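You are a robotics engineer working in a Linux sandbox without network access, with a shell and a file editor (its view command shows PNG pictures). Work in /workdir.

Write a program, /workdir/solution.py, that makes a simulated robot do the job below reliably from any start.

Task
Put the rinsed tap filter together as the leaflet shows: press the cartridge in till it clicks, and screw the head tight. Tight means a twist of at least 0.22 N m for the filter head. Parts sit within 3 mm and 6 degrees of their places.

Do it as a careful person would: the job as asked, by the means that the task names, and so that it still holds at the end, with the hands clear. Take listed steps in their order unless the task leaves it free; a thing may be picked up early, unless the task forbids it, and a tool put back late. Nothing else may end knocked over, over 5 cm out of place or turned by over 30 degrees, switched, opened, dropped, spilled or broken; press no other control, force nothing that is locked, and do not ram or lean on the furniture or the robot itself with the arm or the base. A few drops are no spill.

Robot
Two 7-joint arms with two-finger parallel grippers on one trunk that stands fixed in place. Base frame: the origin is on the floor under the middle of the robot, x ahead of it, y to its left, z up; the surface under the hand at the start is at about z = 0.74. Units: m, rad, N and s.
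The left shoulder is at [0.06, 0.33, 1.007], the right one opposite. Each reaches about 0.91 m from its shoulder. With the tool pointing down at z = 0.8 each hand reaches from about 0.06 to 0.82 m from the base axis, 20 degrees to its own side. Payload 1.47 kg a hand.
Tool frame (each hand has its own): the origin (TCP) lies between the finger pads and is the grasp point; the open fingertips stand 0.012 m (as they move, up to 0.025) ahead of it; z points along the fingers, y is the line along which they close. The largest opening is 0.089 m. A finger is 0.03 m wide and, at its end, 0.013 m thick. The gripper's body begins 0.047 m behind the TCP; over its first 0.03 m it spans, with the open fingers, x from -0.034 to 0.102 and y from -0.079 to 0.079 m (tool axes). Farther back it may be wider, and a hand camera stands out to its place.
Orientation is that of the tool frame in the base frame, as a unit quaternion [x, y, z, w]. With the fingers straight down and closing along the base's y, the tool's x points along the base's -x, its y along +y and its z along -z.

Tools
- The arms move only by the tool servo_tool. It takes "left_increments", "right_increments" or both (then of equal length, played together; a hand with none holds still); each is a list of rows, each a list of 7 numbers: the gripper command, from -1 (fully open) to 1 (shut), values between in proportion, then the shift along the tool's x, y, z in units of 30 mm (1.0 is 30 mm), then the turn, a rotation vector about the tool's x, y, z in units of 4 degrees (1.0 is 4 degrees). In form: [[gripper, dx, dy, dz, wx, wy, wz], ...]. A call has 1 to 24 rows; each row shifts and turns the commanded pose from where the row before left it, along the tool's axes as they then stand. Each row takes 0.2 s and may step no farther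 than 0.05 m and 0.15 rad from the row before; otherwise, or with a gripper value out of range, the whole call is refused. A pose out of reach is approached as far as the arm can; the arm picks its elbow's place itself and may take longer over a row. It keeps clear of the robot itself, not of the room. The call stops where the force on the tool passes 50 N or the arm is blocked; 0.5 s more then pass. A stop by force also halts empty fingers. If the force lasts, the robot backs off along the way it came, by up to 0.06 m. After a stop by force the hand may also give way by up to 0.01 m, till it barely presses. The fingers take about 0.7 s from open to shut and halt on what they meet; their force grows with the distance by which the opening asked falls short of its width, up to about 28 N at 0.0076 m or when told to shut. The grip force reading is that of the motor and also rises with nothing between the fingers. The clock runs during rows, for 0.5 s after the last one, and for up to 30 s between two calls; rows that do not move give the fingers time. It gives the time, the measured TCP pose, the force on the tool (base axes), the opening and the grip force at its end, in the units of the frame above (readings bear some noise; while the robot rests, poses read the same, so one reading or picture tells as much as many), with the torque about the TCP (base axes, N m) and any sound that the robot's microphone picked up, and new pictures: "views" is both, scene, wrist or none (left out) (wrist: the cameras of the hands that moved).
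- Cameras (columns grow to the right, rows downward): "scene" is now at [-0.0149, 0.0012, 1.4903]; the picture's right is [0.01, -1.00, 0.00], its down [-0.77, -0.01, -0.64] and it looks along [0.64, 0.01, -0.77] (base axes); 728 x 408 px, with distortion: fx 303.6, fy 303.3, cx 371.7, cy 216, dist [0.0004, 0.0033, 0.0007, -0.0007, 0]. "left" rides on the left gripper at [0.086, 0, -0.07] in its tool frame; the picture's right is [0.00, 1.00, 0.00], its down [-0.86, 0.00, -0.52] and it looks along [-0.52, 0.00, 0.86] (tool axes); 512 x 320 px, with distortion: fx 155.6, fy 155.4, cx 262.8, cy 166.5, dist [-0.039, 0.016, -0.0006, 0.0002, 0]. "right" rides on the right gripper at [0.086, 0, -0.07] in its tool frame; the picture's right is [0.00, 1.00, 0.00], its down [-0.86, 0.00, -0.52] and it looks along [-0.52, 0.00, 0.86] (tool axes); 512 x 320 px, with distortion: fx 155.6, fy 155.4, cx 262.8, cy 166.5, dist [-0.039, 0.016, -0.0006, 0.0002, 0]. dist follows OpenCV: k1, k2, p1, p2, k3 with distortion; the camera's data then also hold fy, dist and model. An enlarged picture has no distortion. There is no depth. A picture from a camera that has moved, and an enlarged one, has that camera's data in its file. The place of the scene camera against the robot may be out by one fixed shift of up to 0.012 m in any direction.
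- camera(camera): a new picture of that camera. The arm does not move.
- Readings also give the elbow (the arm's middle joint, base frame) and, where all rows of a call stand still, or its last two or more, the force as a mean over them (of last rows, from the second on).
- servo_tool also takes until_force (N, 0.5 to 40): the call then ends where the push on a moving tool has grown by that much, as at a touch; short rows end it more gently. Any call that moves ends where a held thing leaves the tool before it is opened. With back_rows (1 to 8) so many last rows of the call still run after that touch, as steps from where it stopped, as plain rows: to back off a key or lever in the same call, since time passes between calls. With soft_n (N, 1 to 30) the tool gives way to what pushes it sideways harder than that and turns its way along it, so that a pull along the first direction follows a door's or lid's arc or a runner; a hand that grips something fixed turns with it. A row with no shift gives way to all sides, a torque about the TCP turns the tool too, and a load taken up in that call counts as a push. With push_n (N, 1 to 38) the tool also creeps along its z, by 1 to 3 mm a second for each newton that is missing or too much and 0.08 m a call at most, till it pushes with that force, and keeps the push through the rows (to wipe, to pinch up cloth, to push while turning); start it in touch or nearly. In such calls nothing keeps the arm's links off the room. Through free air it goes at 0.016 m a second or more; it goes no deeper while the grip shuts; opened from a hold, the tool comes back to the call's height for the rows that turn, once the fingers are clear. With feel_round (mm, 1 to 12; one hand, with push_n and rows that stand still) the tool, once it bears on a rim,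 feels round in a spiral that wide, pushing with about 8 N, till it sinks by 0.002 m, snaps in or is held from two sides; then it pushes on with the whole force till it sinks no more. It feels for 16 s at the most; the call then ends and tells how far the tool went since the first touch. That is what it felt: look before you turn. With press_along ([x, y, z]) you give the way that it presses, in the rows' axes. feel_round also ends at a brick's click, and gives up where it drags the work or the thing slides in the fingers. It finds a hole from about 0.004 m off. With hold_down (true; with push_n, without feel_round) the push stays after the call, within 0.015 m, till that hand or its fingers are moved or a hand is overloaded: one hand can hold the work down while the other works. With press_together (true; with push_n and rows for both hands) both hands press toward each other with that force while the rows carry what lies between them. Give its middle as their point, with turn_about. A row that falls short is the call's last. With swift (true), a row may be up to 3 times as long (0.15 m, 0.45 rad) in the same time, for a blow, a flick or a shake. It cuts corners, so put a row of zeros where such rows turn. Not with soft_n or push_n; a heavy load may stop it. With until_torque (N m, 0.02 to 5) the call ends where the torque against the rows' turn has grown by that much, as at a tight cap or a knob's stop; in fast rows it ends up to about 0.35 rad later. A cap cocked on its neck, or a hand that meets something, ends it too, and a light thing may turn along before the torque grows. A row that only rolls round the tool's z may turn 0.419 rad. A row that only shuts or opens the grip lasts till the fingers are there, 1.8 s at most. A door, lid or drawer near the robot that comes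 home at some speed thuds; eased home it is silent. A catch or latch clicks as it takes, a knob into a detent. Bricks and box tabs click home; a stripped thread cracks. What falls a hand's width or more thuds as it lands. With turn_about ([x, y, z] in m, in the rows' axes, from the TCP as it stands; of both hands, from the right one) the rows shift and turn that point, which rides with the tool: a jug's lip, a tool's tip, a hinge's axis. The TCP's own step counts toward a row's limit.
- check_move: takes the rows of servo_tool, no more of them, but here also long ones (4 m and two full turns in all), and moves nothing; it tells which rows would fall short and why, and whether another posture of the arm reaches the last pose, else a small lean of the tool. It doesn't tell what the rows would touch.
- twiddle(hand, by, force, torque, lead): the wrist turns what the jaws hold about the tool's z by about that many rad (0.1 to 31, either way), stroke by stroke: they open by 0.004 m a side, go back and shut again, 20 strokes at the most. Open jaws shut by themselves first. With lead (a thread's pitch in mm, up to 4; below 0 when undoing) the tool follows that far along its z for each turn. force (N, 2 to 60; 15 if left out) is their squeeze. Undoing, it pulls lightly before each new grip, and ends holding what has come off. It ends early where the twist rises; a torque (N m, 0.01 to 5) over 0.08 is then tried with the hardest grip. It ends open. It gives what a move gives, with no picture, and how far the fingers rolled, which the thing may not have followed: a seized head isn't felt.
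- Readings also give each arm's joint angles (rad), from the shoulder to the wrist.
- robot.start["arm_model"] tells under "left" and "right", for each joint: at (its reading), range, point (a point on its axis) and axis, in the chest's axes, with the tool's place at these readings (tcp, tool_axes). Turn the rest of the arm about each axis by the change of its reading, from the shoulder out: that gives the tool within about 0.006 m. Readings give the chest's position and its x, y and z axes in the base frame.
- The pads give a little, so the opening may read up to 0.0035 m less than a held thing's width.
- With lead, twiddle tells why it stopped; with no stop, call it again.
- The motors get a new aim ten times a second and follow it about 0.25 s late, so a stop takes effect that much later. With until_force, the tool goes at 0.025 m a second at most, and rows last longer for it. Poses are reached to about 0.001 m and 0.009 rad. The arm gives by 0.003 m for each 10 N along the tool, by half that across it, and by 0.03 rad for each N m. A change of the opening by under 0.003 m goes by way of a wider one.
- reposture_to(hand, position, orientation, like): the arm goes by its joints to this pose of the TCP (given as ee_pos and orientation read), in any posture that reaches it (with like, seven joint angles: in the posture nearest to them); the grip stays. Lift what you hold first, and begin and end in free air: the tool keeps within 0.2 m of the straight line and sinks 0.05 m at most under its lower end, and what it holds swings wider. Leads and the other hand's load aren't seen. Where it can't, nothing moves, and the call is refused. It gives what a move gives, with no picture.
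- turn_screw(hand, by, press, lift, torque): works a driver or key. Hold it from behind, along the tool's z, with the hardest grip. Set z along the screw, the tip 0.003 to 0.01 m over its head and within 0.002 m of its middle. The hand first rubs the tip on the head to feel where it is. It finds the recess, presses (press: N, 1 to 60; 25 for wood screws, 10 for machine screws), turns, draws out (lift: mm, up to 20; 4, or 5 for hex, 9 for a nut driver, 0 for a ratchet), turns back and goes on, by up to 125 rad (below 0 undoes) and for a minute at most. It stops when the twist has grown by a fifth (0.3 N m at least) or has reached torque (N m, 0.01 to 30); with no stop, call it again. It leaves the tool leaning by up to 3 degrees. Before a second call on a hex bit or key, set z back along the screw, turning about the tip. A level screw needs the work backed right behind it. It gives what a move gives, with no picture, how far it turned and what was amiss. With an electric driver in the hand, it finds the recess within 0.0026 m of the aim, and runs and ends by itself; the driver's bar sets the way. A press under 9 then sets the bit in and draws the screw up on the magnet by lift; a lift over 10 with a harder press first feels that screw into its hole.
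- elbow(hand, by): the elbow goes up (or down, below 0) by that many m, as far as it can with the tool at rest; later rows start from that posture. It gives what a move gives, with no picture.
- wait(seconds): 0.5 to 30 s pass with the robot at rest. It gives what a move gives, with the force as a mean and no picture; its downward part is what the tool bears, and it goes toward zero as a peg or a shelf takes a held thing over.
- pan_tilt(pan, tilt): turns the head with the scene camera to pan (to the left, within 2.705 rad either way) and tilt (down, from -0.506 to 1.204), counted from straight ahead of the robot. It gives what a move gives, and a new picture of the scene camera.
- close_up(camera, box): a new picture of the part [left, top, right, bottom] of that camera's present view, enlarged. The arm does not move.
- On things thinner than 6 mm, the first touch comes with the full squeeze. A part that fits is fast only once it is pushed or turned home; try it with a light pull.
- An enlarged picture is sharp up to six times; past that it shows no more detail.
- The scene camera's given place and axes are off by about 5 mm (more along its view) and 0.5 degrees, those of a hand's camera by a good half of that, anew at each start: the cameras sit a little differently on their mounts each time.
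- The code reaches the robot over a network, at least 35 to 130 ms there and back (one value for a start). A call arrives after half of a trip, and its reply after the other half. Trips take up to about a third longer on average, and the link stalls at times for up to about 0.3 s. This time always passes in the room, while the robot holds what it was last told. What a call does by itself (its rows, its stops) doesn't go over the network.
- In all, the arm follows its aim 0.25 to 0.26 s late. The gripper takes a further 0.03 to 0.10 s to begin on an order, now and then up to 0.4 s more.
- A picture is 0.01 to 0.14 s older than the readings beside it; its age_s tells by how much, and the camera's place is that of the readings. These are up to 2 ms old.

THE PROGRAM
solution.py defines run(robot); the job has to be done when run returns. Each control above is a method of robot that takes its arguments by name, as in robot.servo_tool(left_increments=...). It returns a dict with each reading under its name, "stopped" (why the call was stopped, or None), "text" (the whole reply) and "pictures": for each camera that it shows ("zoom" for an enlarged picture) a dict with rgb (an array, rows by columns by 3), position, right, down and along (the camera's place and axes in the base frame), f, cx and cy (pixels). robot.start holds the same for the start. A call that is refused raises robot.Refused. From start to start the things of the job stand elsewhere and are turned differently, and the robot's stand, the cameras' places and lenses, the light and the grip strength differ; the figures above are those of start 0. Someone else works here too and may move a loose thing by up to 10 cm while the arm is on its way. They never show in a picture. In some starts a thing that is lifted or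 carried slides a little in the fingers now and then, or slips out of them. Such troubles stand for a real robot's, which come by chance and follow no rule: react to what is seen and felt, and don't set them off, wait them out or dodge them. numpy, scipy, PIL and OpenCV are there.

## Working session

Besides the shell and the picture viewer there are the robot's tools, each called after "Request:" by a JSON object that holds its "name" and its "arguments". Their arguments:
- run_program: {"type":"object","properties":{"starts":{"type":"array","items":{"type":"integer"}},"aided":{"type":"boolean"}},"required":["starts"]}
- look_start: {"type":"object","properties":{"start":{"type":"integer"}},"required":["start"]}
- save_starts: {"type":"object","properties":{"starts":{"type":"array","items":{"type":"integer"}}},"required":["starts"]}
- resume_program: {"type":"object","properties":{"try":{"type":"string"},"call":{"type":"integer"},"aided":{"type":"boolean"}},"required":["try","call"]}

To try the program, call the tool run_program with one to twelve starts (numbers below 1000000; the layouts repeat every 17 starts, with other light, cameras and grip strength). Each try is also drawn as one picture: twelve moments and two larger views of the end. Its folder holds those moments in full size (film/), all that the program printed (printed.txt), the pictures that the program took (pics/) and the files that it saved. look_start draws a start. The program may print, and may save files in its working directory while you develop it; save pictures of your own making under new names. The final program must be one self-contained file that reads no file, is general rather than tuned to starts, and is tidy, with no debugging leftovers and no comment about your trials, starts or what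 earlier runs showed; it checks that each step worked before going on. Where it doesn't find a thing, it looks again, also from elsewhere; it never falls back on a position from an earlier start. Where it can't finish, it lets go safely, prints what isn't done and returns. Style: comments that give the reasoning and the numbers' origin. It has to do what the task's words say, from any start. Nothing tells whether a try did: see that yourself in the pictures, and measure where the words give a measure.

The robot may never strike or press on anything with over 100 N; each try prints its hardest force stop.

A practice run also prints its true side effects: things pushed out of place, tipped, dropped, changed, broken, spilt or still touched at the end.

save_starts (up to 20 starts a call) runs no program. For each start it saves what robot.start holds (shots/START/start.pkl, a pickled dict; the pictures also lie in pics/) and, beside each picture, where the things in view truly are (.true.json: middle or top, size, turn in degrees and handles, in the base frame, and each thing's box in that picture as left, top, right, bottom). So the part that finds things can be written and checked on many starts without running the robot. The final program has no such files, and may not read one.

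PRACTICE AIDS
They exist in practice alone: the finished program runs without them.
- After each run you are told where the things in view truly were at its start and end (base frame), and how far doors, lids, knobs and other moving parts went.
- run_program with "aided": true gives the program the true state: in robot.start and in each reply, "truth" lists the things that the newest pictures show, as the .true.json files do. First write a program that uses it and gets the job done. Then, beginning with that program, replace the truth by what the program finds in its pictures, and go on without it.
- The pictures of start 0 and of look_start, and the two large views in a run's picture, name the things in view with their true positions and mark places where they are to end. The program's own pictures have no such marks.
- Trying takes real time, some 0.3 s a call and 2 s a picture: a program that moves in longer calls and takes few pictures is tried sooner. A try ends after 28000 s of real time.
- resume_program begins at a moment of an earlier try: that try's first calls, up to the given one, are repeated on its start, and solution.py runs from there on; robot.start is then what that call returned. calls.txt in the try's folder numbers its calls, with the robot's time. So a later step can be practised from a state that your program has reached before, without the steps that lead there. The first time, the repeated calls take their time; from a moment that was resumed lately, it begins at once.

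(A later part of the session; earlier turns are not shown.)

```bash
cd /workdir; cat src/e_*.py src/f_*.py
```

```text
# ---------------------------------------------------------------- the arms

WIDEST = 0.089                                      # opening of the gripper
HANGING = frame_of(-UP, np.array([1.0, 0, 0]))      # tool down, camera ahead: the wrist in mid-range


def fingertip(opening):
    """How far the fingertips stand ahead of the TCP. They swing on 55 mm links; the other two
    numbers make this meet the given 12 mm when open and 25 mm at most."""
    return math.sqrt(0.055 ** 2 - (opening / 2 - 0.008) ** 2) - 0.0295


@functools.lru_cache
def hand_shape(opening):
    """The hand as boxes in the tool's frame (from its given sizes and from pictures of it), and
    points on the fingers and on the rest."""
    tip, y = fingertip(opening) / MM, opening / 2 / MM
    corners = [((-15, s * y, tip - 8), (15, s * (y + 9), tip)) for s in (-1, 1)]                # fingertips
    corners += [((-15, s * y, tip - 42), (15, s * (y + 13), tip - 8)) for s in (-1, 1)]         # fingers
    corners += [((-18, s * y, -95), (18, s * (y + 37), tip - 42)) for s in (-1, 1)]             # their links
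    corners += [((-36, -50, -140), (36, 50, -45)), ((-40, -40, -200), (40, 40, -140)),          # body, wrist
                ((36, -22, -125), (118, 22, -55)), ((-58, -25, -120), (-36, 25, -75))]          # camera, plug
    boxes = [Box(np.array(low) * MM, np.array(high) * MM) for low, high in corners]
    fine = np.array([15.1, 13.1, 4.1]) * MM     # close enough along a finger that no edge slips between
    return boxes, np.vstack([b.skin(fine) for b in boxes[:4]]), np.vstack([b.skin(22 * MM) for b in boxes[4:]])


class Chain:
    """An arm's kinematics, for postures with the elbow straight up (third joint at zero). The
    robot solves its own; these tell beforehand what is in easy reach, and by which way."""

    def __init__(self, start, side, tool):
        model = start['arm_model'][side]
        chest = pose_of(np.array(start['chest axes']).T, start['chest position'])
        self.zero, self.tool = np.array(model['at']), tool
        self.points = carried(chest, np.array(model['point']))
        self.axes = unit(np.array(model['axis']) @ chest[:3, :3].T)
        self.shoulder = self.points[0]
        self.sense = np.sign(self.axes[0, 2])       # the left arm is a mirror image
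        # Keep 0.45 rad from the joints' ends, where the servo starts to swing the elbow round, and
        # clear of the two singular postures: straight elbow (0.4) and straight wrist (0).
        self.low, self.high = (np.array(model['range']) + (0.45, -0.45)).T
        self.low[3], self.low[5] = 0.7, 0.25

    def forward(self, joints):
        """Tool poses, and the joints' points and axes, for rows of joint angles."""
        motion, points, axes = pose_of(origin=np.zeros((len(joints), 3))), [], []
        for point, axis, change in zip(self.points, self.axes, (joints - self.zero).T):
            points.append(motion[:, :3, :3] @ point + motion[:, :3, 3])
            axes.append(motion[:, :3, :3] @ axis)
            motion = motion @ about(point, rot(change[:, None] * axis))
        return motion @ self.tool, np.stack(points, axis=1), np.stack(axes, axis=1)

    def solve(self, poses):
        """Joint angles for a stack of poses (damped least squares), and which poses they reach."""
        lever = 0.25    # weighs the tool's direction against its place: the wrist is that far back
        place, way = poses[:, :3, 3], poses[:, :3, 2]
        joints = np.tile([0, 0.3, 0, 1.5, 0, 1.2, 0], (len(poses), 1))
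        joints[:, 0] = self.sense * np.arctan2(*(place - lever * way - self.shoulder).T[1::-1])
        free = [0, 1, 3, 4, 5]
        for _ in range(14):
            tool, points, axes = self.forward(joints)
            miss = np.hstack([place - tool[:, :3, 3], lever * (way - tool[:, :3, 2])])
            slope = np.concatenate([np.cross(axes, tool[:, None, :3, 3] - points),
                                    lever * np.cross(axes, tool[:, None, :3, 2])], axis=2)[:, free]
            step = np.linalg.solve(slope @ np.swapaxes(slope, 1, 2) + 2e-4 * np.eye(5), slope @ miss[..., None])
            joints[:, free] += np.clip(step[..., 0], -0.4, 0.4)
            joints = np.clip(joints, self.low, self.high)
        # The last joint only rolls the tool.
        x = np.einsum('nij,ni->nj', self.forward(joints)[0][:, :3, :3], poses[:, :3, 0])
        joints[:, 6] = self.sense * np.arctan2(x[:, 1], x[:, 0])
        return joints, (np.linalg.norm(miss, axis=1) < 1 * MM) & (np.abs(joints[:, 6]) < self.high[6])


class Link:
    """The robot, with its newest readings."""

    def __init__(self, robot):
        self.robot, self.readings = robot, dict(robot.start)

    def call(self, control, **arguments):
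        try:
            reply = getattr(self.robot, control)(**arguments)
        except self.robot.Refused as why:
            raise Setback(f'{control} was refused: {why}')
        self.readings.update(reply)
        return reply

    def close_up(self, camera, whole, points):
        """An enlarged picture that takes in the points; 'whole' is the camera's present view."""
        pixels = whole.pixel(points)
        low, high = pixels.min(axis=0), pixels.max(axis=0)
        half = whole.size / 2 * np.clip(np.max((high - low) / whole.size), 1 / 6, 1)
        middle = np.clip((low + high) / 2, half, whole.size - half)
        box = [int(v) for v in (*(middle - half), *(middle + half))]
        return self.call('close_up', camera=camera, box=box)['pictures']['zoom']


class Arm:
    """One arm with its gripper and camera. Every move starts from the measured pose."""

    def __init__(self, link, side):
        self.link, self.side = link, side
        self.chain = Chain(link.readings, side, self.pose)
        self.lens = View(link.readings['pictures'][side])
        self.mount = np.linalg.inv(self.pose) @ pose_of(self.lens.axes, self.lens.eye)
        self.mount_error, self.tint = np.zeros(6), np.ones(3)
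        self.bowl = None        # where this arm's own readings put the bowl
        self.held = None        # the part in the fingers, in the tool's frame
        self.asked = self.opening
        # Beside the work, out of the way of the other hand and of the head's camera.
        self.parking = pose_of(HANGING, (0.38, math.copysign(0.43, self.chain.shoulder[1]), 1.02))

    def read(self, name):
        return np.array(self.link.readings[f'{self.side}_{name}'])

    @property
    def pose(self):
        return pose_of(Rotation.from_quat(self.read('orientation')).as_matrix(), self.read('ee_pos'))

    @property
    def opening(self):
        return float(np.clip(round(float(self.read('opening')), 3), 0, WIDEST))

    def servo(self, steps, **options):
        """Plays steps (shift in m and turn in rad, in the tool's axes)."""
        rows = [[1 - 2 * self.asked / WIDEST, *(np.array(s[:3]) / 0.03), *(np.degrees(s[3:]) / 4)] for s in steps]
        reply = self.link.call('servo_tool', **{f'{self.side}_increments': np.array(rows).tolist()}, **options)
        if self.held is not None and self.opening < self.asked + 2 * MM:    # only empty fingers close that far
            name, self.held = self.held.shape.name, None
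            raise Setback(f'the {name} slipped out of the fingers')
        return reply

    def follow(self, poses, pace=1.0, **options):
        """Moves through the poses, at pace 1 by 0.17 m and 0.65 rad a second, till it is stopped or
        falls short. Returns the last reply."""
        while True:
            stops = [self.pose]
            for pose in poses:
                last = stops[-1]
                shift, turn = pose[:3, 3] - last[:3, 3], rotvec(last[:3, :3].T @ pose[:3, :3])
                count = max(1, math.ceil(max(np.linalg.norm(shift) / 0.035, np.linalg.norm(turn) / 0.13) / pace))
                shares = np.arange(1, count + 1)[:, None] / count
                stops += list(shifted(last @ pose_of(rot(shares * turn)), shares * shift))
            stops, poses = stops[:25], stops[25:]       # a call takes 24 rows
            steps = np.linalg.inv(stops[:-1]) @ stops[1:]
            reply = self.servo(np.hstack([steps[:, :3, 3], rotvec(steps[:, :3, :3])]), **options)
            if not poses or reply['stopped'] or not self.is_near(stops[-1]):
                return reply

    def is_near(self, pose):
        miss = np.linalg.inv(pose) @ self.pose
        return np.linalg.norm(miss[:3, 3]) < 15 * MM and np.linalg.norm(rotvec(miss[:3, :3])) < 0.07

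    def move(self, *poses, pace=1.0):
        """A move through free air, which has to arrive."""
        reply = self.follow(poses, pace)
        if reply['stopped'] or not self.is_near(poses[-1]):
            raise Setback(f'the {self.side} hand did not arrive ({reply["stopped"] or "out of reach"})')

    def feel(self, pose, force):
        """A slow move that ends where the push grows by that force. Tells whether it did."""
        return bool(self.follow([pose], 0.15, until_force=force)['stopped'])

    def settle(self, pose, within, point=(0, 0, 0)):
        """Trims the servo's sideways error of about 1 mm, which the readings show, at a point of the
        tool's frame. A step is 0.7 of the error, so as not to overshoot."""
        for _ in range(5):
            step = np.linalg.inv(self.pose) @ pose
            miss, turn = carried(step, np.array([point]))[0] - point, rotvec(step[:3, :3])
            if np.linalg.norm(miss[:2]) < within and np.linalg.norm(turn[:2]) < 0.01:
                break
            self.servo([0.7 * np.hstack([step[:3, 3], turn])])

    def press(self, force, **options):
        """Pushes along the tool with that force for a moment, and returns what was heard. Then
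        eases off, since under load the arm also bends sideways, by 2 mm or so."""
        replies = self.servo(np.zeros((8, 6)), push_n=force, **options), self.servo(np.zeros((6, 6)), push_n=1)
        return ' '.join(str(reply.get('heard') or '') for reply in replies)

    def grip(self, opening):
        self.asked = float(np.clip(opening, 0, WIDEST))
        return self.servo(np.zeros((1, 6)))

    def release(self, opening):
        self.held = None
        self.grip(opening)

    def look(self, point, radius):
        """A picture from the hand's camera, enlarged on a point and that far round it."""
        self.link.call('wait', seconds=0.5)     # pictures lag, and the arm takes a moment to come to rest
        camera = self.pose @ self.mount
        self.lens.eye, self.lens.axes = camera[:3, 3], camera[:3, :3]
        across = frame_of(unit(point - self.lens.eye), camera[:3, 0])[:, :2].T
        picture = self.link.close_up(self.side, self.lens, point + radius * np.vstack([across, -across]))
        view = View(picture, self.tint).correct(self.mount_error)
        view.blockers = [Box(b.low - 0.5 * MM, b.high + 0.5 * MM, self.pose) for b in hand_shape(self.opening)[0][:6]]
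        return view
# ---------------------------------------------------------------- planning

HOVER = 0.065       # back-off before a grasp: there the hand camera's axis crosses the tool's
SPARE = 0.016       # the fingers open this much wider than the part
AMPLE = 0.015       # more room than this is no better
# Where the fingertips take a part to fit it, as a height over its foot. Cartridge and sleeve:
# just over the bowl's rim when they are home (58 mm). Ring: just clear of what it lies
# on; they feel their way on from there. Head: most of its ribbed band.
TIPS_AT = {CARTRIDGE: 61 * MM, SLEEVE: 61 * MM, RING: 0.8 * MM, HEAD: 15 * MM}
# The fingers stay this high over the bowl's foot: over the rim, the socket, the ring.
TIPS_OVER = {CARTRIDGE: 65 * MM, SLEEVE: 65 * MM, RING: 20 * MM, HEAD: 56 * MM}
RING_SIDE = 8 * MM  # one side of the ring, between flat pads: its 4 mm and its bow


def backed(poses, distance):
    return poses @ pose_of(origin=-distance * UP)


def handy(poses):
    """Those tool poses that point down within 62 degrees, with the fingers side by side."""
    return poses[(poses[:, 2, 2] < -0.47) & (np.abs(poses[:, 2, 1]) < 0.3)]


def grasps(body, tilt, station, bite, roll=0, aside=0):
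    """Tool poses all round a body: tilted from its axis (degrees), with the fingertips 'bite' past
    the point that is 'station' over the foot and 'aside' of the axis."""
    axes = rot([0, math.pi + math.radians(tilt), 0]) @ rot(math.radians(roll) * UP)
    tips = pose_of(axes, (0, aside, station) + bite * axes[:, 2])
    width = width_of(Body(body.shape, (0, 0, 0)).moved(np.linalg.inv(tips)))
    return handy(backed(body.frame @ SPINS @ tips, fingertip(width)))


def grasp_kinds(shape, purpose):
    """The arguments of grasps() that may serve a purpose ('free': to take a part off the filter). A
    part that is hemmed in is shifted by its ends or, if it is the ring, by one side."""
    bites = np.array([10, 6, 3]) * MM
    if shape is RING:
        tilts = range(-90, 91, 15) if purpose in ('free', 'leave') else [0]
        asides = np.array([-1, 1]) * (RING.radius - RING_SIDE / 2) if purpose == 'shift' else [0]
        return grid(tilts, [TIPS_AT[RING], 2.5 * MM], [0], [0], asides)
    if purpose in ('fit', 'free'):
        return grid([0], [TIPS_AT[shape]], [0])
    if purpose == 'shift':
        return grid([-90, 90], [shape.length / 2], bites, [90])
    stations = np.array((0.35, 0.45) if shape is HEAD else (0.5, 0.65)) * shape.length
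    return grid(range(-60, 61, 15) if purpose == 'stand' else range(-165, 181, 15), stations, bites)


def merit(shape, tilt, station, bite, *_):
    """What a kind of grasp is worth in room: a deep bite holds better, and the ring is best taken
    square and low."""
    return -4 * station - 0.1 * MM * abs(tilt) if shape is RING else 0.7 * bite


def in_hand(body, pose):
    """A part in the frame of a tool pose; if it is the same both ways, with its top toward the palm."""
    held = body.moved(np.linalg.inv(pose))
    return held.reversed() if held.shape.two_way and held.axis[2] > 0 else held


def width_of(held):
    """How wide a held part is between the fingers."""
    if abs(held.axis[1]) > 0.7:
        return held.shape.length
    return RING_SIDE if abs(held.middle[1]) > 0.015 else 2 * held.shape.radius


def placings(held, targets):
    """Tool poses that put the held part at the targets, turned any way about its axis."""
    return handy(np.concatenate([t.frame @ SPINS @ np.linalg.inv(held.frame) for t in targets]))


def leavings(held, spots):
    """Tool poses that have the held part touch a spot whichever way it hangs, and how much higher its
    middle is than it need be: the lower, the less it will tumble."""
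    leans = pose_of(HANGING @ rot(np.radians([-45, -20, 0, 20, 45])[:, None] * (0, 1, 0)))
    fingers = hand_shape(round(width_of(held), 3))[1] + 1.5 * MM * UP
    middles = carried(leans, held.middle[None])[:, 0]
    heights = middles[:, 2] - carried(leans, np.vstack([held.skin(), fingers]))[..., 2].min(axis=1)
    poses = (SPINS[::2, None] @ shifted(leans, heights[:, None] * UP - middles)).reshape(-1, 4, 4)
    poses = np.concatenate([shifted(poses, spot.foot) for spot in spots])
    return poses, np.resize(heights - heights.min(), len(poses))


class Planner:
    """Chooses grasps, places and routes by the room that they leave."""

    def __init__(self, bench, arms):
        self.bench, self.arms = bench, arms
        self.failed = []        # the grasps that have been tried in vain since the last good one

    def room(self, arm, poses, joints, opening, without=(), held=None):
        """The least distance from the hand, its load and the forearm to anything, for each pose."""
        _, fingers, rest = hand_shape(round(opening, 3))
        if held is not None:
            fingers = np.vstack([fingers, held.skin()])
        links = arm.chain.forward(joints)[1]
        balls = [links[:, 4], (links[:, 4] + links[:, 3]) / 2, backed(poses, 0.24)[:, :3, 3]]
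        points = np.concatenate([carried(poses, np.vstack([fingers, rest])), np.stack(balls, axis=1)], axis=1)
        # The fingers are known best and have to go close to the table: there 1 mm counts as 10.
        counts = (len(fingers), len(rest), len(balls))
        pad, worth = np.repeat([0, 4 * MM, 0.065], counts), np.repeat([10, 1, 1], counts)
        ground, things = self.bench.obstacles(without)
        parked = next(other.parking for other in self.arms if other is not arm)
        things.append(Box((-0.07, -0.09, -0.35), (0.12, 0.09, 0.02), parked))      # the other hand and wrist
        low = np.min([points[..., 2] - self.bench.table] + [box.gap(points) for box in ground], axis=0)
        gaps = np.minimum((low - pad) * worth, np.min([thing.gap(points) for thing in things], axis=0) - pad)
        # Stay off the robot's trunk, and off the things that stand beyond the table's ends.
        hand = points[:, :-len(balls)]
        bounds = np.minimum(hand[..., 0] - 0.14, self.bench.inset(hand)[1] + 0.13)
        return np.minimum(gaps.min(axis=1), bounds.min(axis=1))

    def rate(self, arm, poses, width, without, lift=0.04):
        """How good each pose is for taking or leaving a part, with the ways in and out; -inf if
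        it is out of reach or hits something."""
        score, left = np.full(len(poses), AMPLE), np.arange(len(poses))
        wide = min(width + SPARE, WIDEST)
        for stage, opening in ((poses, width), (poses, wide), (backed(poses, HOVER), wide),
                               (backed(poses, HOVER / 2), wide), (shifted(poses, lift * UP), width)):
            if len(left):
                joints, reached = arm.chain.solve(stage[left])
                left, joints = left[reached], joints[reached]
            if len(left):
                room = self.room(arm, stage[left], joints, opening, without)
                score[left] = np.minimum(score[left], room)
                left, joints = left[room > 2 * MM], joints[room > 2 * MM]
        rated = np.full(len(poses), -np.inf)
        if len(left):
            # Between equals: the tool upright, the wrist little turned, the elbow well bent, the hand on its own side.
            across = -poses[left, 1, 3] * np.sign(arm.chain.shoulder[1])
            rated[left] = score[left] - MM * (4 * (1 + poses[left, 2, 2]) + 0.4 * joints[:, 6] ** 2 + joints[:, 4] ** 2
                                              + 6 * ramp(-joints[:, 3], -1.3, -0.7) + 4 * ramp(across, -0.1, 0.3))
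        return rated

    def best(self, arm, poses, width, without, lift=0.04, costs=0):
        rated = self.rate(arm, poses, width, without, lift) - costs
        return (rated.max(), poses[np.argmax(rated)]) if len(poses) else (-np.inf, None)

    def spots(self, shape, lying):
        """Some free, flat places for a part, from which a hand can take it further. A lying
        part points away from the bowl, so that the leaning hand has room to stand it up."""
        places = grid(np.arange(0.40, 0.73, 0.02), np.arange(-0.34, 0.35, 0.02), [0])
        disc = np.vstack([share * SPINS[:, :3, 0] for share in (0.5, 1)])
        heights = self.bench.floor(places[:, None] + disc * (0.055 if lying else shape.radius + 0.02))
        places[:, 2] = heights[:, 0]
        free = np.min([thing.gap(places + 0.01 * UP) for thing in self.bench.obstacles([shape])[1]], axis=0)
        free = np.minimum(free, self.bench.inset(places)[0])
        away = (places - self.bench.bowl.foot) * (1, 1, 0)
        score = np.minimum(free, 0.08) - 0.15 * np.linalg.norm(away, axis=1)
        axes = unit(away + 1e-9) if lying else np.tile(UP, (len(places), 1))
        hover = (shape.radius if lying else TIPS_AT[shape]) + fingertip(0) + HOVER + 0.02    # with 20 mm in hand
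        tools = np.array([pose_of(frame_of(-way, HANGING[:, 0]), place + hover * way)
                          for place, way in zip(places, unit(axes + UP))])
        reached = np.any([arm.chain.solve(tools)[1] for arm in self.fitters()], axis=0)
        score[~reached | (np.ptp(heights, axis=1) > 0) | (free < shape.radius + 0.03)] = -np.inf
        last = self.bench.parts[shape]
        if not lying and angle(last.axis, UP) < 5:      # to stand it where it stands would gain nothing
            score[np.linalg.norm(places - last.foot, axis=1) < 0.04] = -np.inf
        chosen = []
        while len(chosen) < 6 and np.isfinite(score.max()):
            place, axis = places[np.argmax(score)], axes[np.argmax(score)]
            chosen.append(Body(shape, place + lying * (shape.radius * UP - axis * shape.length / 2), axis))
            score[np.linalg.norm(places - place, axis=1) < 0.07] = -np.inf
        return chosen

    def fitters(self):
        """The arms that reach the highest pose in fitting, with the sleeve over the cartridge."""
        tool = pose_of(HANGING, self.bench.bowl.at(0.19))
        arms = [arm for arm in self.arms if arm.chain.solve(tool[None])[1][0]]
        return arms or [min(self.arms, key=lambda arm: np.linalg.norm(arm.chain.shoulder - tool[:3, 3]))]

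    def destination(self, arm, held, purpose, targets):
        """Score and tool pose of the best way to leave a held part for a purpose."""
        shape, width = held.shape, width_of(held)
        if purpose != 'fit':
            poses, fall = leavings(held, targets) if purpose == 'leave' else (placings(held, targets), 0)
            way = np.linalg.norm(poses[:, :3, 3] - self.bench.parts[shape].middle, axis=1)
            return self.best(arm, poses, width, [shape], costs=0.02 * way + fall)   # 0.1 m is worth 2 mm of room
        poses = placings(held, [Body(shape, arm.bowl.at(SEAT[shape]))])
        if angle(held.axis, -UP) > 20 or width != 2 * shape.radius or not len(poses):
            return -np.inf, None
        if carried(poses[0], hand_shape(round(width, 3))[1])[:, 2].min() < arm.bowl.at(TIPS_OVER[shape] - 4 * MM)[2]:
            return -np.inf, None
        return self.best(arm, poses, width, [shape, BOWL], self.bench.clear_of_filter(shape))

    def options(self, shape):
        """What can be done with a part, best first: fit it, stand it up for a grasp from above, lay
        it down so that it can be stood up, shift it to where there is room, or just leave it there."""
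        yield 'fit', []
        spots = {lying: self.spots(shape, lying) for lying in {False, shape is not RING}}
        for purpose, lying in (('stand', False), ('lay', True), ('shift', shape is not RING), ('leave', False)):
            if spots.get(lying):
                yield purpose, spots[lying]

    def delivery(self, arm, only=None):
        """Purpose and tool pose for what the arm holds."""
        for purpose, targets in self.options(arm.held.shape):
            if only in (None, purpose):
                score, pose = self.destination(arm, arm.held, purpose, targets)
                if np.isfinite(score):
                    return purpose, pose
        raise Setback(f'there is no place for the {arm.held.shape.name}')

    def is_new(self, pose):
        """Whether a grasp differs from each one that has failed by 25 mm or 25 degrees."""
        steps = [np.linalg.inv(pose) @ failed for failed in self.failed]
        return all(np.linalg.norm(s[:3, 3]) > 0.025 or np.linalg.norm(rotvec(s[:3, :3])) > 0.44 for s in steps)

    def grasp(self, body):
        """The arm and the grasp that bring a part furthest toward the bowl."""
        shape, on_bowl = body.shape, self.bench.is_on_bowl(body)
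        without = [shape, BOWL] if on_bowl else [shape]
        ends = [body, body.reversed()] if shape.two_way and not on_bowl else [body]
        # To clear the bowl, the fingers have to straddle it evenly when they take the ring off it.
        aside = (body.middle - self.bench.bowl.foot) * (1, 1, 0) * (on_bowl and shape is RING)
        for purpose, targets in self.options(shape):
            choices = [(pose, tuple(kind)) for kind in grasp_kinds(shape, 'free' if on_bowl else purpose)
                       for end in ends for pose in grasps(end, *kind)
                       if self.is_new(pose) and abs(aside @ pose[:3, 1]) < 4 * MM]
            if not choices:
                continue
            poses, found = np.array([pose for pose, _ in choices]), []
            for arm in self.arms:
                rated = self.rate(arm, poses, width_of(in_hand(body, poses[0])), without)
                rated += [merit(shape, *kind) for _, kind in choices]
                # Of each kind of grasp only the best goes on.
                ranks = [i for i in np.argsort(rated) if np.isfinite(rated[i])]
                found += {choices[i][1]: (rated[i], arm, poses[i]) for i in ranks}.values()
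            best = (-np.inf, None, None)
            for score, arm, pose in sorted(found, key=lambda f: -f[0]):
                if score + AMPLE - 5 * MM > best[0]:    # else no destination could make up for it
                    score += self.destination(arm, in_hand(body, pose), purpose, targets)[0]
                    best = max(best, (score, arm, pose), key=lambda b: b[0])
            if np.isfinite(best[0]):
                return best[1:]
        self.failed = []
        raise Setback(f'there is no way to take the {shape.name} where it is')

    def route(self, arm, goal):
        """Poses from where the tool is to the goal: the joints turn evenly, which keeps them within
        their range, with a hop over things if need be."""
        ends = np.array([arm.pose, goal])
        inward = unit((arm.chain.shoulder - ends[:, :3, 3]) * (1, 1, 0))
        without = [] if arm.held is None else [arm.held.shape]
        best = (-np.inf, None)
        for hop in (0, 0.03, 0.06, 0.1, 0.15):
            keys = np.array([ends[0], *shifted(ends, hop * (UP + 0.4 * inward)), ends[1]])
            joints, reached = arm.chain.solve(keys)
            if hop == 0 or reached[1:3].all():
                shares = np.abs(np.diff(joints, axis=0)) * (8, 8, 8, 8, 4, 4, 4)
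                joints = np.vstack([joints[:1]] + [np.linspace(a, b, math.ceil(n) + 1)[1:] for a, b, n
                                                   in zip(joints, joints[1:], 2 * shares.max(axis=1))])
                poses = arm.chain.forward(joints)[0]
                room = self.room(arm, poses, joints, max(arm.opening, arm.asked), without, arm.held)
                # The ends are what they are; in between there should be 30 mm.
                margin = room.min() - min(room[0], room[-1], 0.03)
                best = max(best, (margin, [*poses[1:-1], goal], room.min()), key=lambda b: b[0])
                if margin > -2 * MM:
                    break
        if best[0] < -2 * MM and best[2] < 5 * MM:
            raise Setback(f'there is no free way for the {arm.side} hand')
        return best[1]

    def viewpoint(self, arm, point, roll=0, distance=0.2, aside=0):
        """A tool pose whose camera looks at the point. With no roll the camera is on the far side
        of the hand; 'aside' leans the tool sideways. Of the possible poses, the nearest to that."""
        out = unit((point - arm.chain.shoulder) * (1, 1, 0))
        changes = grid([0, 10, 20, 30, 40], [0, -30, 30, -60, 60, -100, 100], [0, 0.04, 0.08])
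        axes = np.array([rot(np.cross(out, UP) * math.radians(lean)) @ rot(out * math.radians(aside))
                         @ frame_of(-UP, rot(UP * math.radians(roll + more)) @ out) for lean, more, _ in changes])
        target = arm.mount[:3, 3] + (distance + changes[:, 2:]) * arm.mount[:3, 2]
        poses = pose_of(axes, point - np.einsum('nij,nj->ni', axes, target))
        joints, reached = arm.chain.solve(poses)
        reached &= self.room(arm, poses, joints, WIDEST) > 0.025
        if not reached.any():
            raise Setback(f'the {arm.side} hand cannot look there')
        return poses[reached][np.argmin((np.abs(changes) @ (1, 0.3, 200))[reached])]
```

```bash
cd /workdir; cat src/g_*.py
```

```text
# ---------------------------------------------------------------- the job

PARTS = (CARTRIDGE, SLEEVE, RING, HEAD)     # in the leaflet's order
SURE = 0.5          # true fits score 0.6 to 0.95, false ones under 0.4
TOUCH = 4           # N; well over the force readings' noise of 1 N
LIGHT = 2           # N; more would tilt the ring in the fingers
# The stages of a part's way down, in mm over its seat. Each ends 4 or 5 mm short of the next edge
# that it could land on: the spigot (cartridge), the cartridge's shoulder (sleeve), the bowl's rim.
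CHECKPOINTS = {CARTRIDGE: (18, -2), SLEEVE: (78, 62, -2), RING: (18, -2), HEAD: (15,)}
THREAD = 6 * MM     # the head rests this high over its seat before it is turned
ENGAGED = 8 * MM    # any lower, and the cartridge's catch or the head's thread may have taken
PITCH = 2           # mm, measured
TIGHT = 0.22        # N m, given


class Job:
    def __init__(self, robot):
        self.link = Link(robot)
        self.arms = [Arm(self.link, 'right'), Arm(self.link, 'left')]
        self.bench = self.planner = None
        self.scene_tint, self.scene_shift, self.whole_scene = np.ones(3), np.zeros(3), None
        self.setbacks = 0               # how many there have been in a row
        self.catches = 0                # how often the present part has landed on an edge
        self.fast = {SLEEVE, RING}      # the parts that need no pressing or turning (any more)

    # ---- moving about

    def reposture(self, arm):
        pose = arm.parking
        self.link.call('reposture_to', hand=arm.side, position=pose[:3, 3].tolist(),
                       orientation=Rotation.from_matrix(pose[:3, :3]).as_quat().tolist(),
                       like=arm.chain.solve(pose[None])[0][0].tolist())

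    def park(self, arm):
        pose = arm.parking
        if np.linalg.norm(arm.pose[:3, 3] - pose[:3, 3]) > 0.02:
            arm.move(*self.planner.route(arm, pose))
            if np.abs(arm.read('joint angles') - arm.chain.solve(pose[None])[0][0]).max() > 0.5:
                self.reposture(arm)     # the servo has let the elbow wander

    def travel(self, arm, pose):
        for other in self.arms:
            if other is not arm:
                self.park(other)
        arm.move(*self.planner.route(arm, pose))

    # ---- looking

    def scene(self, left=0.0):
        """An enlarged view of the table from the robot's head, 0.8 m wide and that far to the left."""
        region = grid([0.3, 0.9], [left - 0.4, left + 0.4], [TABLE, TABLE + 0.1])
        view = View(self.link.close_up('scene', self.whole_scene, region), self.scene_tint)
        view.eye += self.scene_shift
        return view

    def find_bench(self):
        """Finds the plate, the bowl and the leaflet, turning the head if need be."""
        for pan in (0, 0.35, -0.35):
            self.whole_scene = View(self.link.call('pan_tilt', pan=pan, tilt=0.9)['pictures']['scene'])
            # The cameras have colour casts. The table fills most of the picture, and its red is
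            # 0.8 of that of a grey as bright in green and blue; the grey plate is better still.
            table = self.whole_scene.colour_at(grid(np.linspace(0.4, 0.8, 20), np.linspace(-0.45, 0.45, 40), [TABLE]))
            self.scene_tint = table / table[1] / (0.8, 1, 1)
            bench = Bench(self.scene())
            if bench.sure > 0.25:
                grey = self.whole_scene.colour_at(bench.plate_points())
                self.scene_tint = grey / grey[1]
                self.bench, self.planner = bench, Planner(bench, self.arms)
                return
        raise GiveUp('the plate with the bowl, or the leaflet, is not to be seen')

    def spot(self, view, shape):
        """Looks for a loose part in a view, first where it was last. Notes it and tells if it is there."""
        bench, blockers = self.bench, view.blockers
        view.blockers = blockers + bench.bodies([shape])
        last = bench.parts.get(shape)
        body, sure = confirm(view, last) if last else (None, 0)
        if sure < SURE + 0.1:
            body, sure = search(shape, view, bench)
        view.blockers = blockers
        if sure > SURE:
            bench.parts[shape] = body if bench.is_on_bowl(body) else bench.rested(body, view.eye)
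        return sure > SURE

    def survey(self):
        """Looks for all loose parts from the robot's head; returns those that are seen."""
        for arm in self.arms:
            self.park(arm)
        view = self.scene()
        seen = [shape for shape in PARTS if shape not in self.bench.fitted and self.spot(view, shape)]
        if RING in seen and self.bench.rails is None:
            for _ in range(3):      # each moves the other a little
                self.bench.put_rails_under(self.bench.parts[RING])
                self.bench.parts[RING] = self.bench.rested(self.bench.parts[RING], view.eye)
        return seen

    def locate(self, shape):
        """Finds a part from the head, also toward the table's ends, where it may have rolled. If that
        fails, or has led to nothing twice, the hands' cameras look: at that place, round the bowl,
        and where the parked arms hide the table."""
        seen = shape in self.survey() or any(self.spot(self.scene(left), shape) for left in (0.4, -0.4))
        if seen and self.setbacks < 2:
            return
        offsets = (0, 0), (0.12, -0.1), (-0.1, -0.2), (0, -0.45), (0.12, 0.1), (-0.1, 0.2), (0, 0.45)
        places = [(self.bench.parts[shape].middle, 0.11)] if seen else []
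        for point, radius in places + [(self.bench.bowl.foot + (*offset, 0), 0.25) for offset in offsets]:
            arm = min(self.arms, key=lambda a: np.linalg.norm(a.chain.shoulder - point))
            with contextlib.suppress(Setback):
                arm.grip(WIDEST)
                self.travel(arm, self.planner.viewpoint(arm, point, 60 * (self.setbacks % 3 - 1), 0.25))
                if self.spot(arm.look(point, radius), shape):
                    return
        if not seen:
            raise GiveUp(f'the {shape.name} is nowhere to be seen')

    def calibrate(self, arm):
        """Measures the bowl from five sides. That also shows how the camera sits on the hand, and
        is done by each arm for itself, since their readings differ by a millimetre or two."""
        bowl, views = self.bench.bowl, []
        for roll, distance, aside in ((-130, 0.2, 0), (-60, 0.21, 20), (0, 0.28, 0), (60, 0.21, -20), (130, 0.2, 0)):
            self.travel(arm, self.planner.viewpoint(arm, bowl.at(0.04), roll, distance, aside))
            view = arm.look(bowl.middle, 0.06 if views else 0.08)
            view.blockers += list(self.bench.parts.values())
            if not views:
                shifts = grid(*[np.arange(-30, 31, 2) * MM] * 2, [0])
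                bowl = bowl.shifted(shifts[np.argmax(likeness(view, bowl, shifts))])
            views.append(view)
        grey = np.median([view.colour_at(self.bench.plate_points()) for view in views], axis=0)
        bowl, quality, error = fit(bowl, views, (8, 6, 4, 3, 1.5, 1), ((10 * MM, 10 * MM, 2 * MM), 0.001), mount=True)
        if quality < 0.5:
            raise Setback('the bowl is not where it seemed to be')
        arm.bowl, arm.mount_error, arm.tint = Body(BOWL, bowl.foot), error, grey / grey[1]

    def examine(self, arm, body):
        """A close look at a part that should be near the given place. Returns it, or None."""
        shape = body.shape
        view = arm.look(body.middle, 0.07)
        view.blockers += self.bench.bodies([shape])
        near = np.arange(-12, 13, 3) * MM
        ends = [body, body.reversed()] if not shape.two_way and abs(body.axis[2]) < 0.7 else [body]
        seen, sure = best_of(view, [(end, grid(near, near, near[::2])) for end in ends])
        if sure < SURE + 0.1:
            seen, sure = max((seen, sure), search(shape, view, self.bench), key=lambda f: f[1])
        return seen if sure > SURE else None

    def check_hold(self, arm):
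        """Measures how the part sits in the fingers, and tells whether it could. Between flat pads
        it can only slide along them and pivot about the line of closing."""
        view = arm.look(arm.held.moved(arm.pose).middle, 0.055)
        pose = arm.pose     # only now is the arm at rest
        expected = arm.held.moved(pose)
        body, sure = confirm(view, expected)
        if sure < SURE + 0.25:
            shifts = grid(np.arange(-15, 16, 3) * MM, [0], np.arange(-15, 25, 3) * MM) @ pose[:3, :3].T
            grip = pose[:3, 3] + pose[:3, 2] * (fingertip(arm.opening) - 5 * MM)
            pivots = rot(np.radians(np.arange(-90, 91, 10))[:, None] * pose[:3, 1])
            other, other_sure = best_of(view, [(expected.moved(about(grip, turn)), shifts) for turn in pivots])
            if other_sure > max(sure, SURE + 0.1):
                body, sure = other, other_sure
        if sure > SURE:
            arm.held = in_hand(body, pose)
        return sure > SURE

    def inspect(self, arm, shape):
        """Measures a part that is on the filter, from two sides since one picture is vague in
        depth. Returns how high its top stands over its place, and whether it is square on."""
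        bench, home = self.bench, Body(shape, arm.bowl.at(SEAT[shape]))
        last, views = bench.parts.pop(shape), []
        top = Body(shape, last.middle - UP * shape.length / 2).at(shape.length)
        # What hangs to one side is looked at from that side.
        out, side = top - arm.chain.shoulder, top - home.foot
        bearing = math.atan2(np.cross(out, side)[2], out[:2] @ side[:2]) if np.hypot(*side[:2]) > 8 * MM else 0
        for roll in (50, -50):
            self.travel(arm, self.planner.viewpoint(arm, top, math.degrees(bearing) + roll, 0.18))
            views.append(arm.look(top - 0.01 * UP, 0.05))
            views[-1].blockers += bench.bodies()
        near = np.arange(-4, 5, 2) * MM
        guesses = [(body, grid(near, near, near)) for body in (last, *bench.on_bowl(shape))]
        fits = [fit(body, views, (4, 2.5, 1.5, 1), trust=(4 * MM, 0.1))[:2]
                for body, _ in (best_of(view, guesses, 2) for view in views) if body]
        body, quality = max(fits, key=lambda f: f[1], default=(None, 0))
        if quality < SURE:
            raise Setback(f'the {shape.name} is not on the filter')
        if shape.two_way and body.axis @ (body.middle - bench.bowl.foot) < 0:
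            body = body.reversed()
        bench.parts[shape] = body
        # The long parts are held upright by the bowl, which hides too much of them to judge by.
        aside = np.linalg.norm((body.at(shape.length) - home.foot)[:2])
        square = aside < 6 * MM and angle(body.axis, UP) < 15 if shape.length > BOWL.length else (
            aside < 3 * MM and angle(body.axis, UP) < 5)
        return (body.at(shape.length) - home.at(shape.length))[2], square

    # ---- handling

    def approach(self, arm, grasp):
        """Brings the open fingers from just above a part down round it, by feel."""
        arm.move(backed(grasp, HOVER - 0.01), pace=0.3)
        if arm.feel(backed(grasp, 3 * MM), TOUCH):
            raise Setback('the fingers met something on their way down')
        arm.settle(backed(grasp, 3 * MM), 0.7 * MM)
        arm.feel(grasp, TOUCH)

    def take(self, shape):
        """Grips a part, after a last look from just above it: it may have been moved meanwhile.
        Returns the arm."""
        bench = self.bench
        for _ in range(3):
            body = bench.parts[shape]
            arm, grasp = self.planner.grasp(body)
            width = width_of(in_hand(body, grasp))
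            arm.grip(width + SPARE)
            self.travel(arm, backed(grasp, HOVER))
            seen = body if bench.is_on_bowl(body) else self.examine(arm, body)
            if seen is None:
                raise Setback(f'the {shape.name} is not where it was')
            seen = bench.parts[shape] = seen.reversed() if shape.two_way and seen.axis @ body.axis < 0 else seen
            grasp = body.onto(seen) @ grasp
            without = [shape, BOWL] if bench.is_on_bowl(seen) else [shape]
            if (np.linalg.norm(seen.middle - body.middle) < 0.02 and angle(seen.axis, body.axis) < 15
                    and np.isfinite(self.planner.rate(arm, grasp[None], width, without)[0])):
                break
        else:
            raise Setback(f'the {shape.name} is not to be pinned down')
        self.planner.failed.append(grasp)      # till it proves good
        self.approach(arm, grasp)
        if shape is RING:
            # The nearly shut fingers go on till they are 2.5 mm past it or touch what it lies on.
            # Then they shut by stages, to half their force: a hard pinch makes it ride up and tilt.
            arm.grip(width + 5 * MM)
            arm.feel(backed(grasp, -2.5 * MM - TIPS_AT[RING]), LIGHT)
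            for squeeze in (-1.7, 1.6, 5):
                arm.grip(width - squeeze * MM)
        else:
            arm.grip(0)
        if abs(arm.opening - width + 1 * MM) > 3 * MM:
            raise Setback(f'the fingers missed the {shape.name}')
        arm.held, self.planner.failed = in_hand(seen, arm.pose), []
        return arm

    def lift(self, arm):
        """Lifts the part just taken. One that is askew round the filter is first set level, by raising
        its low side; otherwise it would wedge and carry the bowl along. Past 30 degrees it only leans."""
        pose, body = arm.pose, arm.held.moved(arm.pose)
        on_bowl = self.bench.is_on_bowl(body)
        if on_bowl and angle(body.axis, UP) < 30:
            high_side = body.foot + body.shape.radius * body.frame[:3, 0]
            pose = about(high_side, swing(body.axis, UP)) @ pose
            arm.move(pose, pace=0.15)
        arm.move(shifted(pose, (self.bench.clear_of_filter(body.shape) if on_bowl else 0.04) * UP), pace=0.5)

    def let_go(self, arm):
        """Opens the fingers round the part, notes where it is left, and backs off."""
        self.bench.parts[arm.held.shape] = arm.held.moved(arm.pose)
        arm.release(arm.opening + SPARE)
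        arm.move(backed(arm.pose, HOVER), pace=0.5)

    def set_down(self, arm, pose):
        """Sets the held part on the bench, by feel; 'pose' has it there."""
        if arm.feel(shifted(pose, -3 * MM * UP), LIGHT) and arm.pose[2, 3] > pose[2, 3] + 8 * MM:
            arm.move(shifted(pose, 0.04 * UP), pace=0.5)
            raise Setback(f'the {arm.held.shape.name} met something on its way down')
        self.let_go(arm)

    def put_aside(self, arm):
        """Gets rid of the held part without a drop, even if it is not known how it hangs."""
        _, pose = self.planner.delivery(arm, 'leave')
        self.travel(arm, shifted(pose, 0.04 * UP))
        arm.feel(shifted(pose, -0.02 * UP), LIGHT)
        self.let_go(arm)

    def lower(self, arm, pose, height):
        """Lowers the held part, by feel, to a height over its seat; 'pose' has it home. The parts have
        about 1 mm of play and the arm is no steadier than that, so one may land on an edge. It is
        then raised and tried again, each time a little further round a spiral. Tells whether it got there."""
        for _ in range(4):
            aim = shifted(pose, 0.3 * MM * math.sqrt(self.catches) * rot(2.4 * self.catches * UP)[:, 0])
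            arm.settle(shifted(aim, (arm.pose[2, 3] - aim[2, 3]) * UP), 0.35 * MM, arm.held.foot)
            if not arm.feel(shifted(aim, height * UP), LIGHT) or arm.pose[2, 3] - pose[2, 3] < ENGAGED:
                return True
            self.catches += 1
            arm.move(shifted(arm.pose, 4 * MM * UP))
        return False

    def insert(self, arm, pose):
        """Puts the held part onto the filter; 'pose' has it home."""
        shape = arm.held.shape
        if not all(self.lower(arm, pose, height * MM) for height in CHECKPOINTS[shape]):
            arm.move(shifted(pose, self.bench.clear_of_filter(shape) * UP), pace=0.3)
            raise Setback(f'the {shape.name} caught on its way in')
        if shape is CARTRIDGE:
            self.click_in(arm)
        if shape is HEAD:
            # The thread may hold it from the first millimetre, so it is not raised once it has
            # touched. If it is on the rim, it feels its way round till it sinks.
            arm.settle(shifted(pose, CHECKPOINTS[HEAD][-1] * MM * UP), 0.35 * MM, arm.held.foot)
            arm.feel(pose, LIGHT)
            arm.press(8, feel_round=3, press_along=(-UP @ arm.pose[:3, :3]).tolist())
        self.let_go(arm)

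    def click_in(self, arm):
        """Presses the held cartridge till it clicks. That takes about 12 N, so with no click at
        25 N it was in already, or is not over its spigot: the look afterwards tells which."""
        for force in (15, 20, 25):
            if 'snap' in arm.press(force):
                break
        self.fast.add(CARTRIDGE)

    def deliver(self, arm):
        """Fits the held part or, if the grasp is not right for that, sets it down for a better one.
        It may slide on the way, so it is measured anew just over the place."""
        for _ in range(4):
            purpose, pose = self.planner.delivery(arm)
            before = arm.held
            height = self.bench.clear_of_filter(before.shape) if purpose == 'fit' else 0.04
            self.travel(arm, shifted(pose, height * UP))
            if not self.check_hold(arm):
                break
            if np.linalg.norm(arm.held.middle - before.middle) < 5 * MM and angle(arm.held.axis, before.axis) < 6:
                return (self.insert if purpose == 'fit' else self.set_down)(arm, pose @ arm.held.onto(before))
        self.put_aside(arm)

    def screw(self, arm, rise):
        """Turns the head down from that height over its seat, and tries whether it is tight."""
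        wide = 2 * HEAD.radius + SPARE
        head = Body(HEAD, arm.bowl.at(SEAT[HEAD] + rise))
        score, grasp = self.planner.best(arm, grasps(head, 0, TIPS_AT[HEAD], 0), 2 * HEAD.radius, [HEAD, BOWL])
        if not np.isfinite(score):
            raise Setback('there is no room to turn the head')
        arm.grip(wide)
        self.travel(arm, backed(grasp, HOVER))
        self.approach(arm, grasp)
        for _ in range(2):      # a call lasts for nearly three turns, and the thread has a little more
            if self.link.call('twiddle', hand=arm.side, by=20, force=15, torque=1.6 * TIGHT, lead=PITCH)['stopped']:
                break
        # The proof, from a fresh grasp: within a slow turn of 17 degrees the twist has to rise.
        arm.grip(wide)
        grasp = shifted(grasp, -rise * UP)
        arm.move(grasp)
        arm.settle(grasp, 0.7 * MM)
        arm.grip(0)
        proof = arm.servo(np.tile([0, 0, 0, 0, 0, 0.02], (15, 1)), until_torque=1.4 * TIGHT)
        if 'torque grew' in str(proof['stopped']):
            self.fast.add(HEAD)
        arm.grip(wide)
        arm.move(backed(arm.pose, HOVER), pace=0.5)

    def recover(self):
        """After a setback: an empty hand that is low down opens and backs off."""
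        for arm in self.arms:
            if arm.held is None and arm.pose[2, 3] < self.bench.table + 0.15:
                arm.grip(max(arm.asked, arm.opening + SPARE))
                arm.follow([backed(arm.pose, 0.05)], 0.5)

    def advance(self, shape):
        """Does the next thing that a part needs, wherever it is. Tells whether it is home."""
        bench = self.bench
        arm = next((a for a in self.arms if a.held), None)
        if arm is None:
            if shape not in bench.parts or not bench.is_on_bowl(bench.parts[shape]):
                self.locate(shape)
            if bench.is_on_bowl(bench.parts[shape]):
                arm = min(self.planner.fitters(), key=lambda a: np.linalg.norm(a.pose[:3, 3] - bench.bowl.foot))
                rise, square = self.inspect(arm, shape)
                if square and rise < 2.5 * MM and shape in self.fast:
                    return True
                # A part that may have caught hold is never lifted: the loose bowl would come along.
                if shape is HEAD and (rise < ENGAGED or square and rise < 2 * THREAD):
                    self.screw(arm, rise)
                    return False
                if shape is CARTRIDGE and rise < ENGAGED:
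                    arm = self.take(shape)
                    self.click_in(arm)
                    self.let_go(arm)
                    return False
            arm = self.take(shape)
            self.lift(arm)
        self.deliver(arm)
        return False

    def persist(self, step, *arguments, attempts=3):
        """Repeats a step, through any setbacks, till it tells that it is done."""
        for _ in range(attempts):
            try:
                done, self.setbacks = step(*arguments), 0
                if done:
                    return True
            except Setback as why:
                self.setbacks += 1
                print(f'Trying again: {why}.')
                with contextlib.suppress(Setback):
                    self.recover()
        return False

    def prepare(self):
        """Clears the view, finds the things, and measures the bowl with each hand."""
        for arm in self.arms:
            self.reposture(arm)
        self.scene_shift = np.zeros(3)
        self.find_bench()
        self.survey()
        for arm in self.arms:
            self.calibrate(arm)
            if arm is self.arms[0]:
                self.scene_shift = self.bench.anchor(arm.bowl)
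                self.bench.rails = None
        return True

    def assemble(self):
        for shape in PARTS[len(self.bench.fitted):]:
            self.catches = 0
            # Two rounds do for a part that stands, four for one that lies; the rest is for mishaps.
            if not self.persist(self.advance, shape, attempts=16):
                raise GiveUp(f'the {shape.name} would not go on')
            self.bench.fitted.append(shape)
            del self.bench.parts[shape]

    def withdraw(self, arm):
        """Leaves a hand empty and clear of the work."""
        if arm.held is not None:
            self.put_aside(arm)
        self.park(arm)
        return True

    def run(self):
        try:
            if not self.persist(self.prepare):
                raise GiveUp('the bowl could not be measured')
            self.assemble()
            print('The filter is together, with the cartridge pressed home and the head tight.')
        except GiveUp as why:
            left = [shape.name for shape in PARTS if not self.bench or shape not in self.bench.fitted]
            print(f'Giving up: {why}. Not fitted: {", ".join(left)}.')
        if self.bench:
            for arm in self.arms:
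                self.persist(self.withdraw, arm)


def run(robot):
    Job(robot).run()
```

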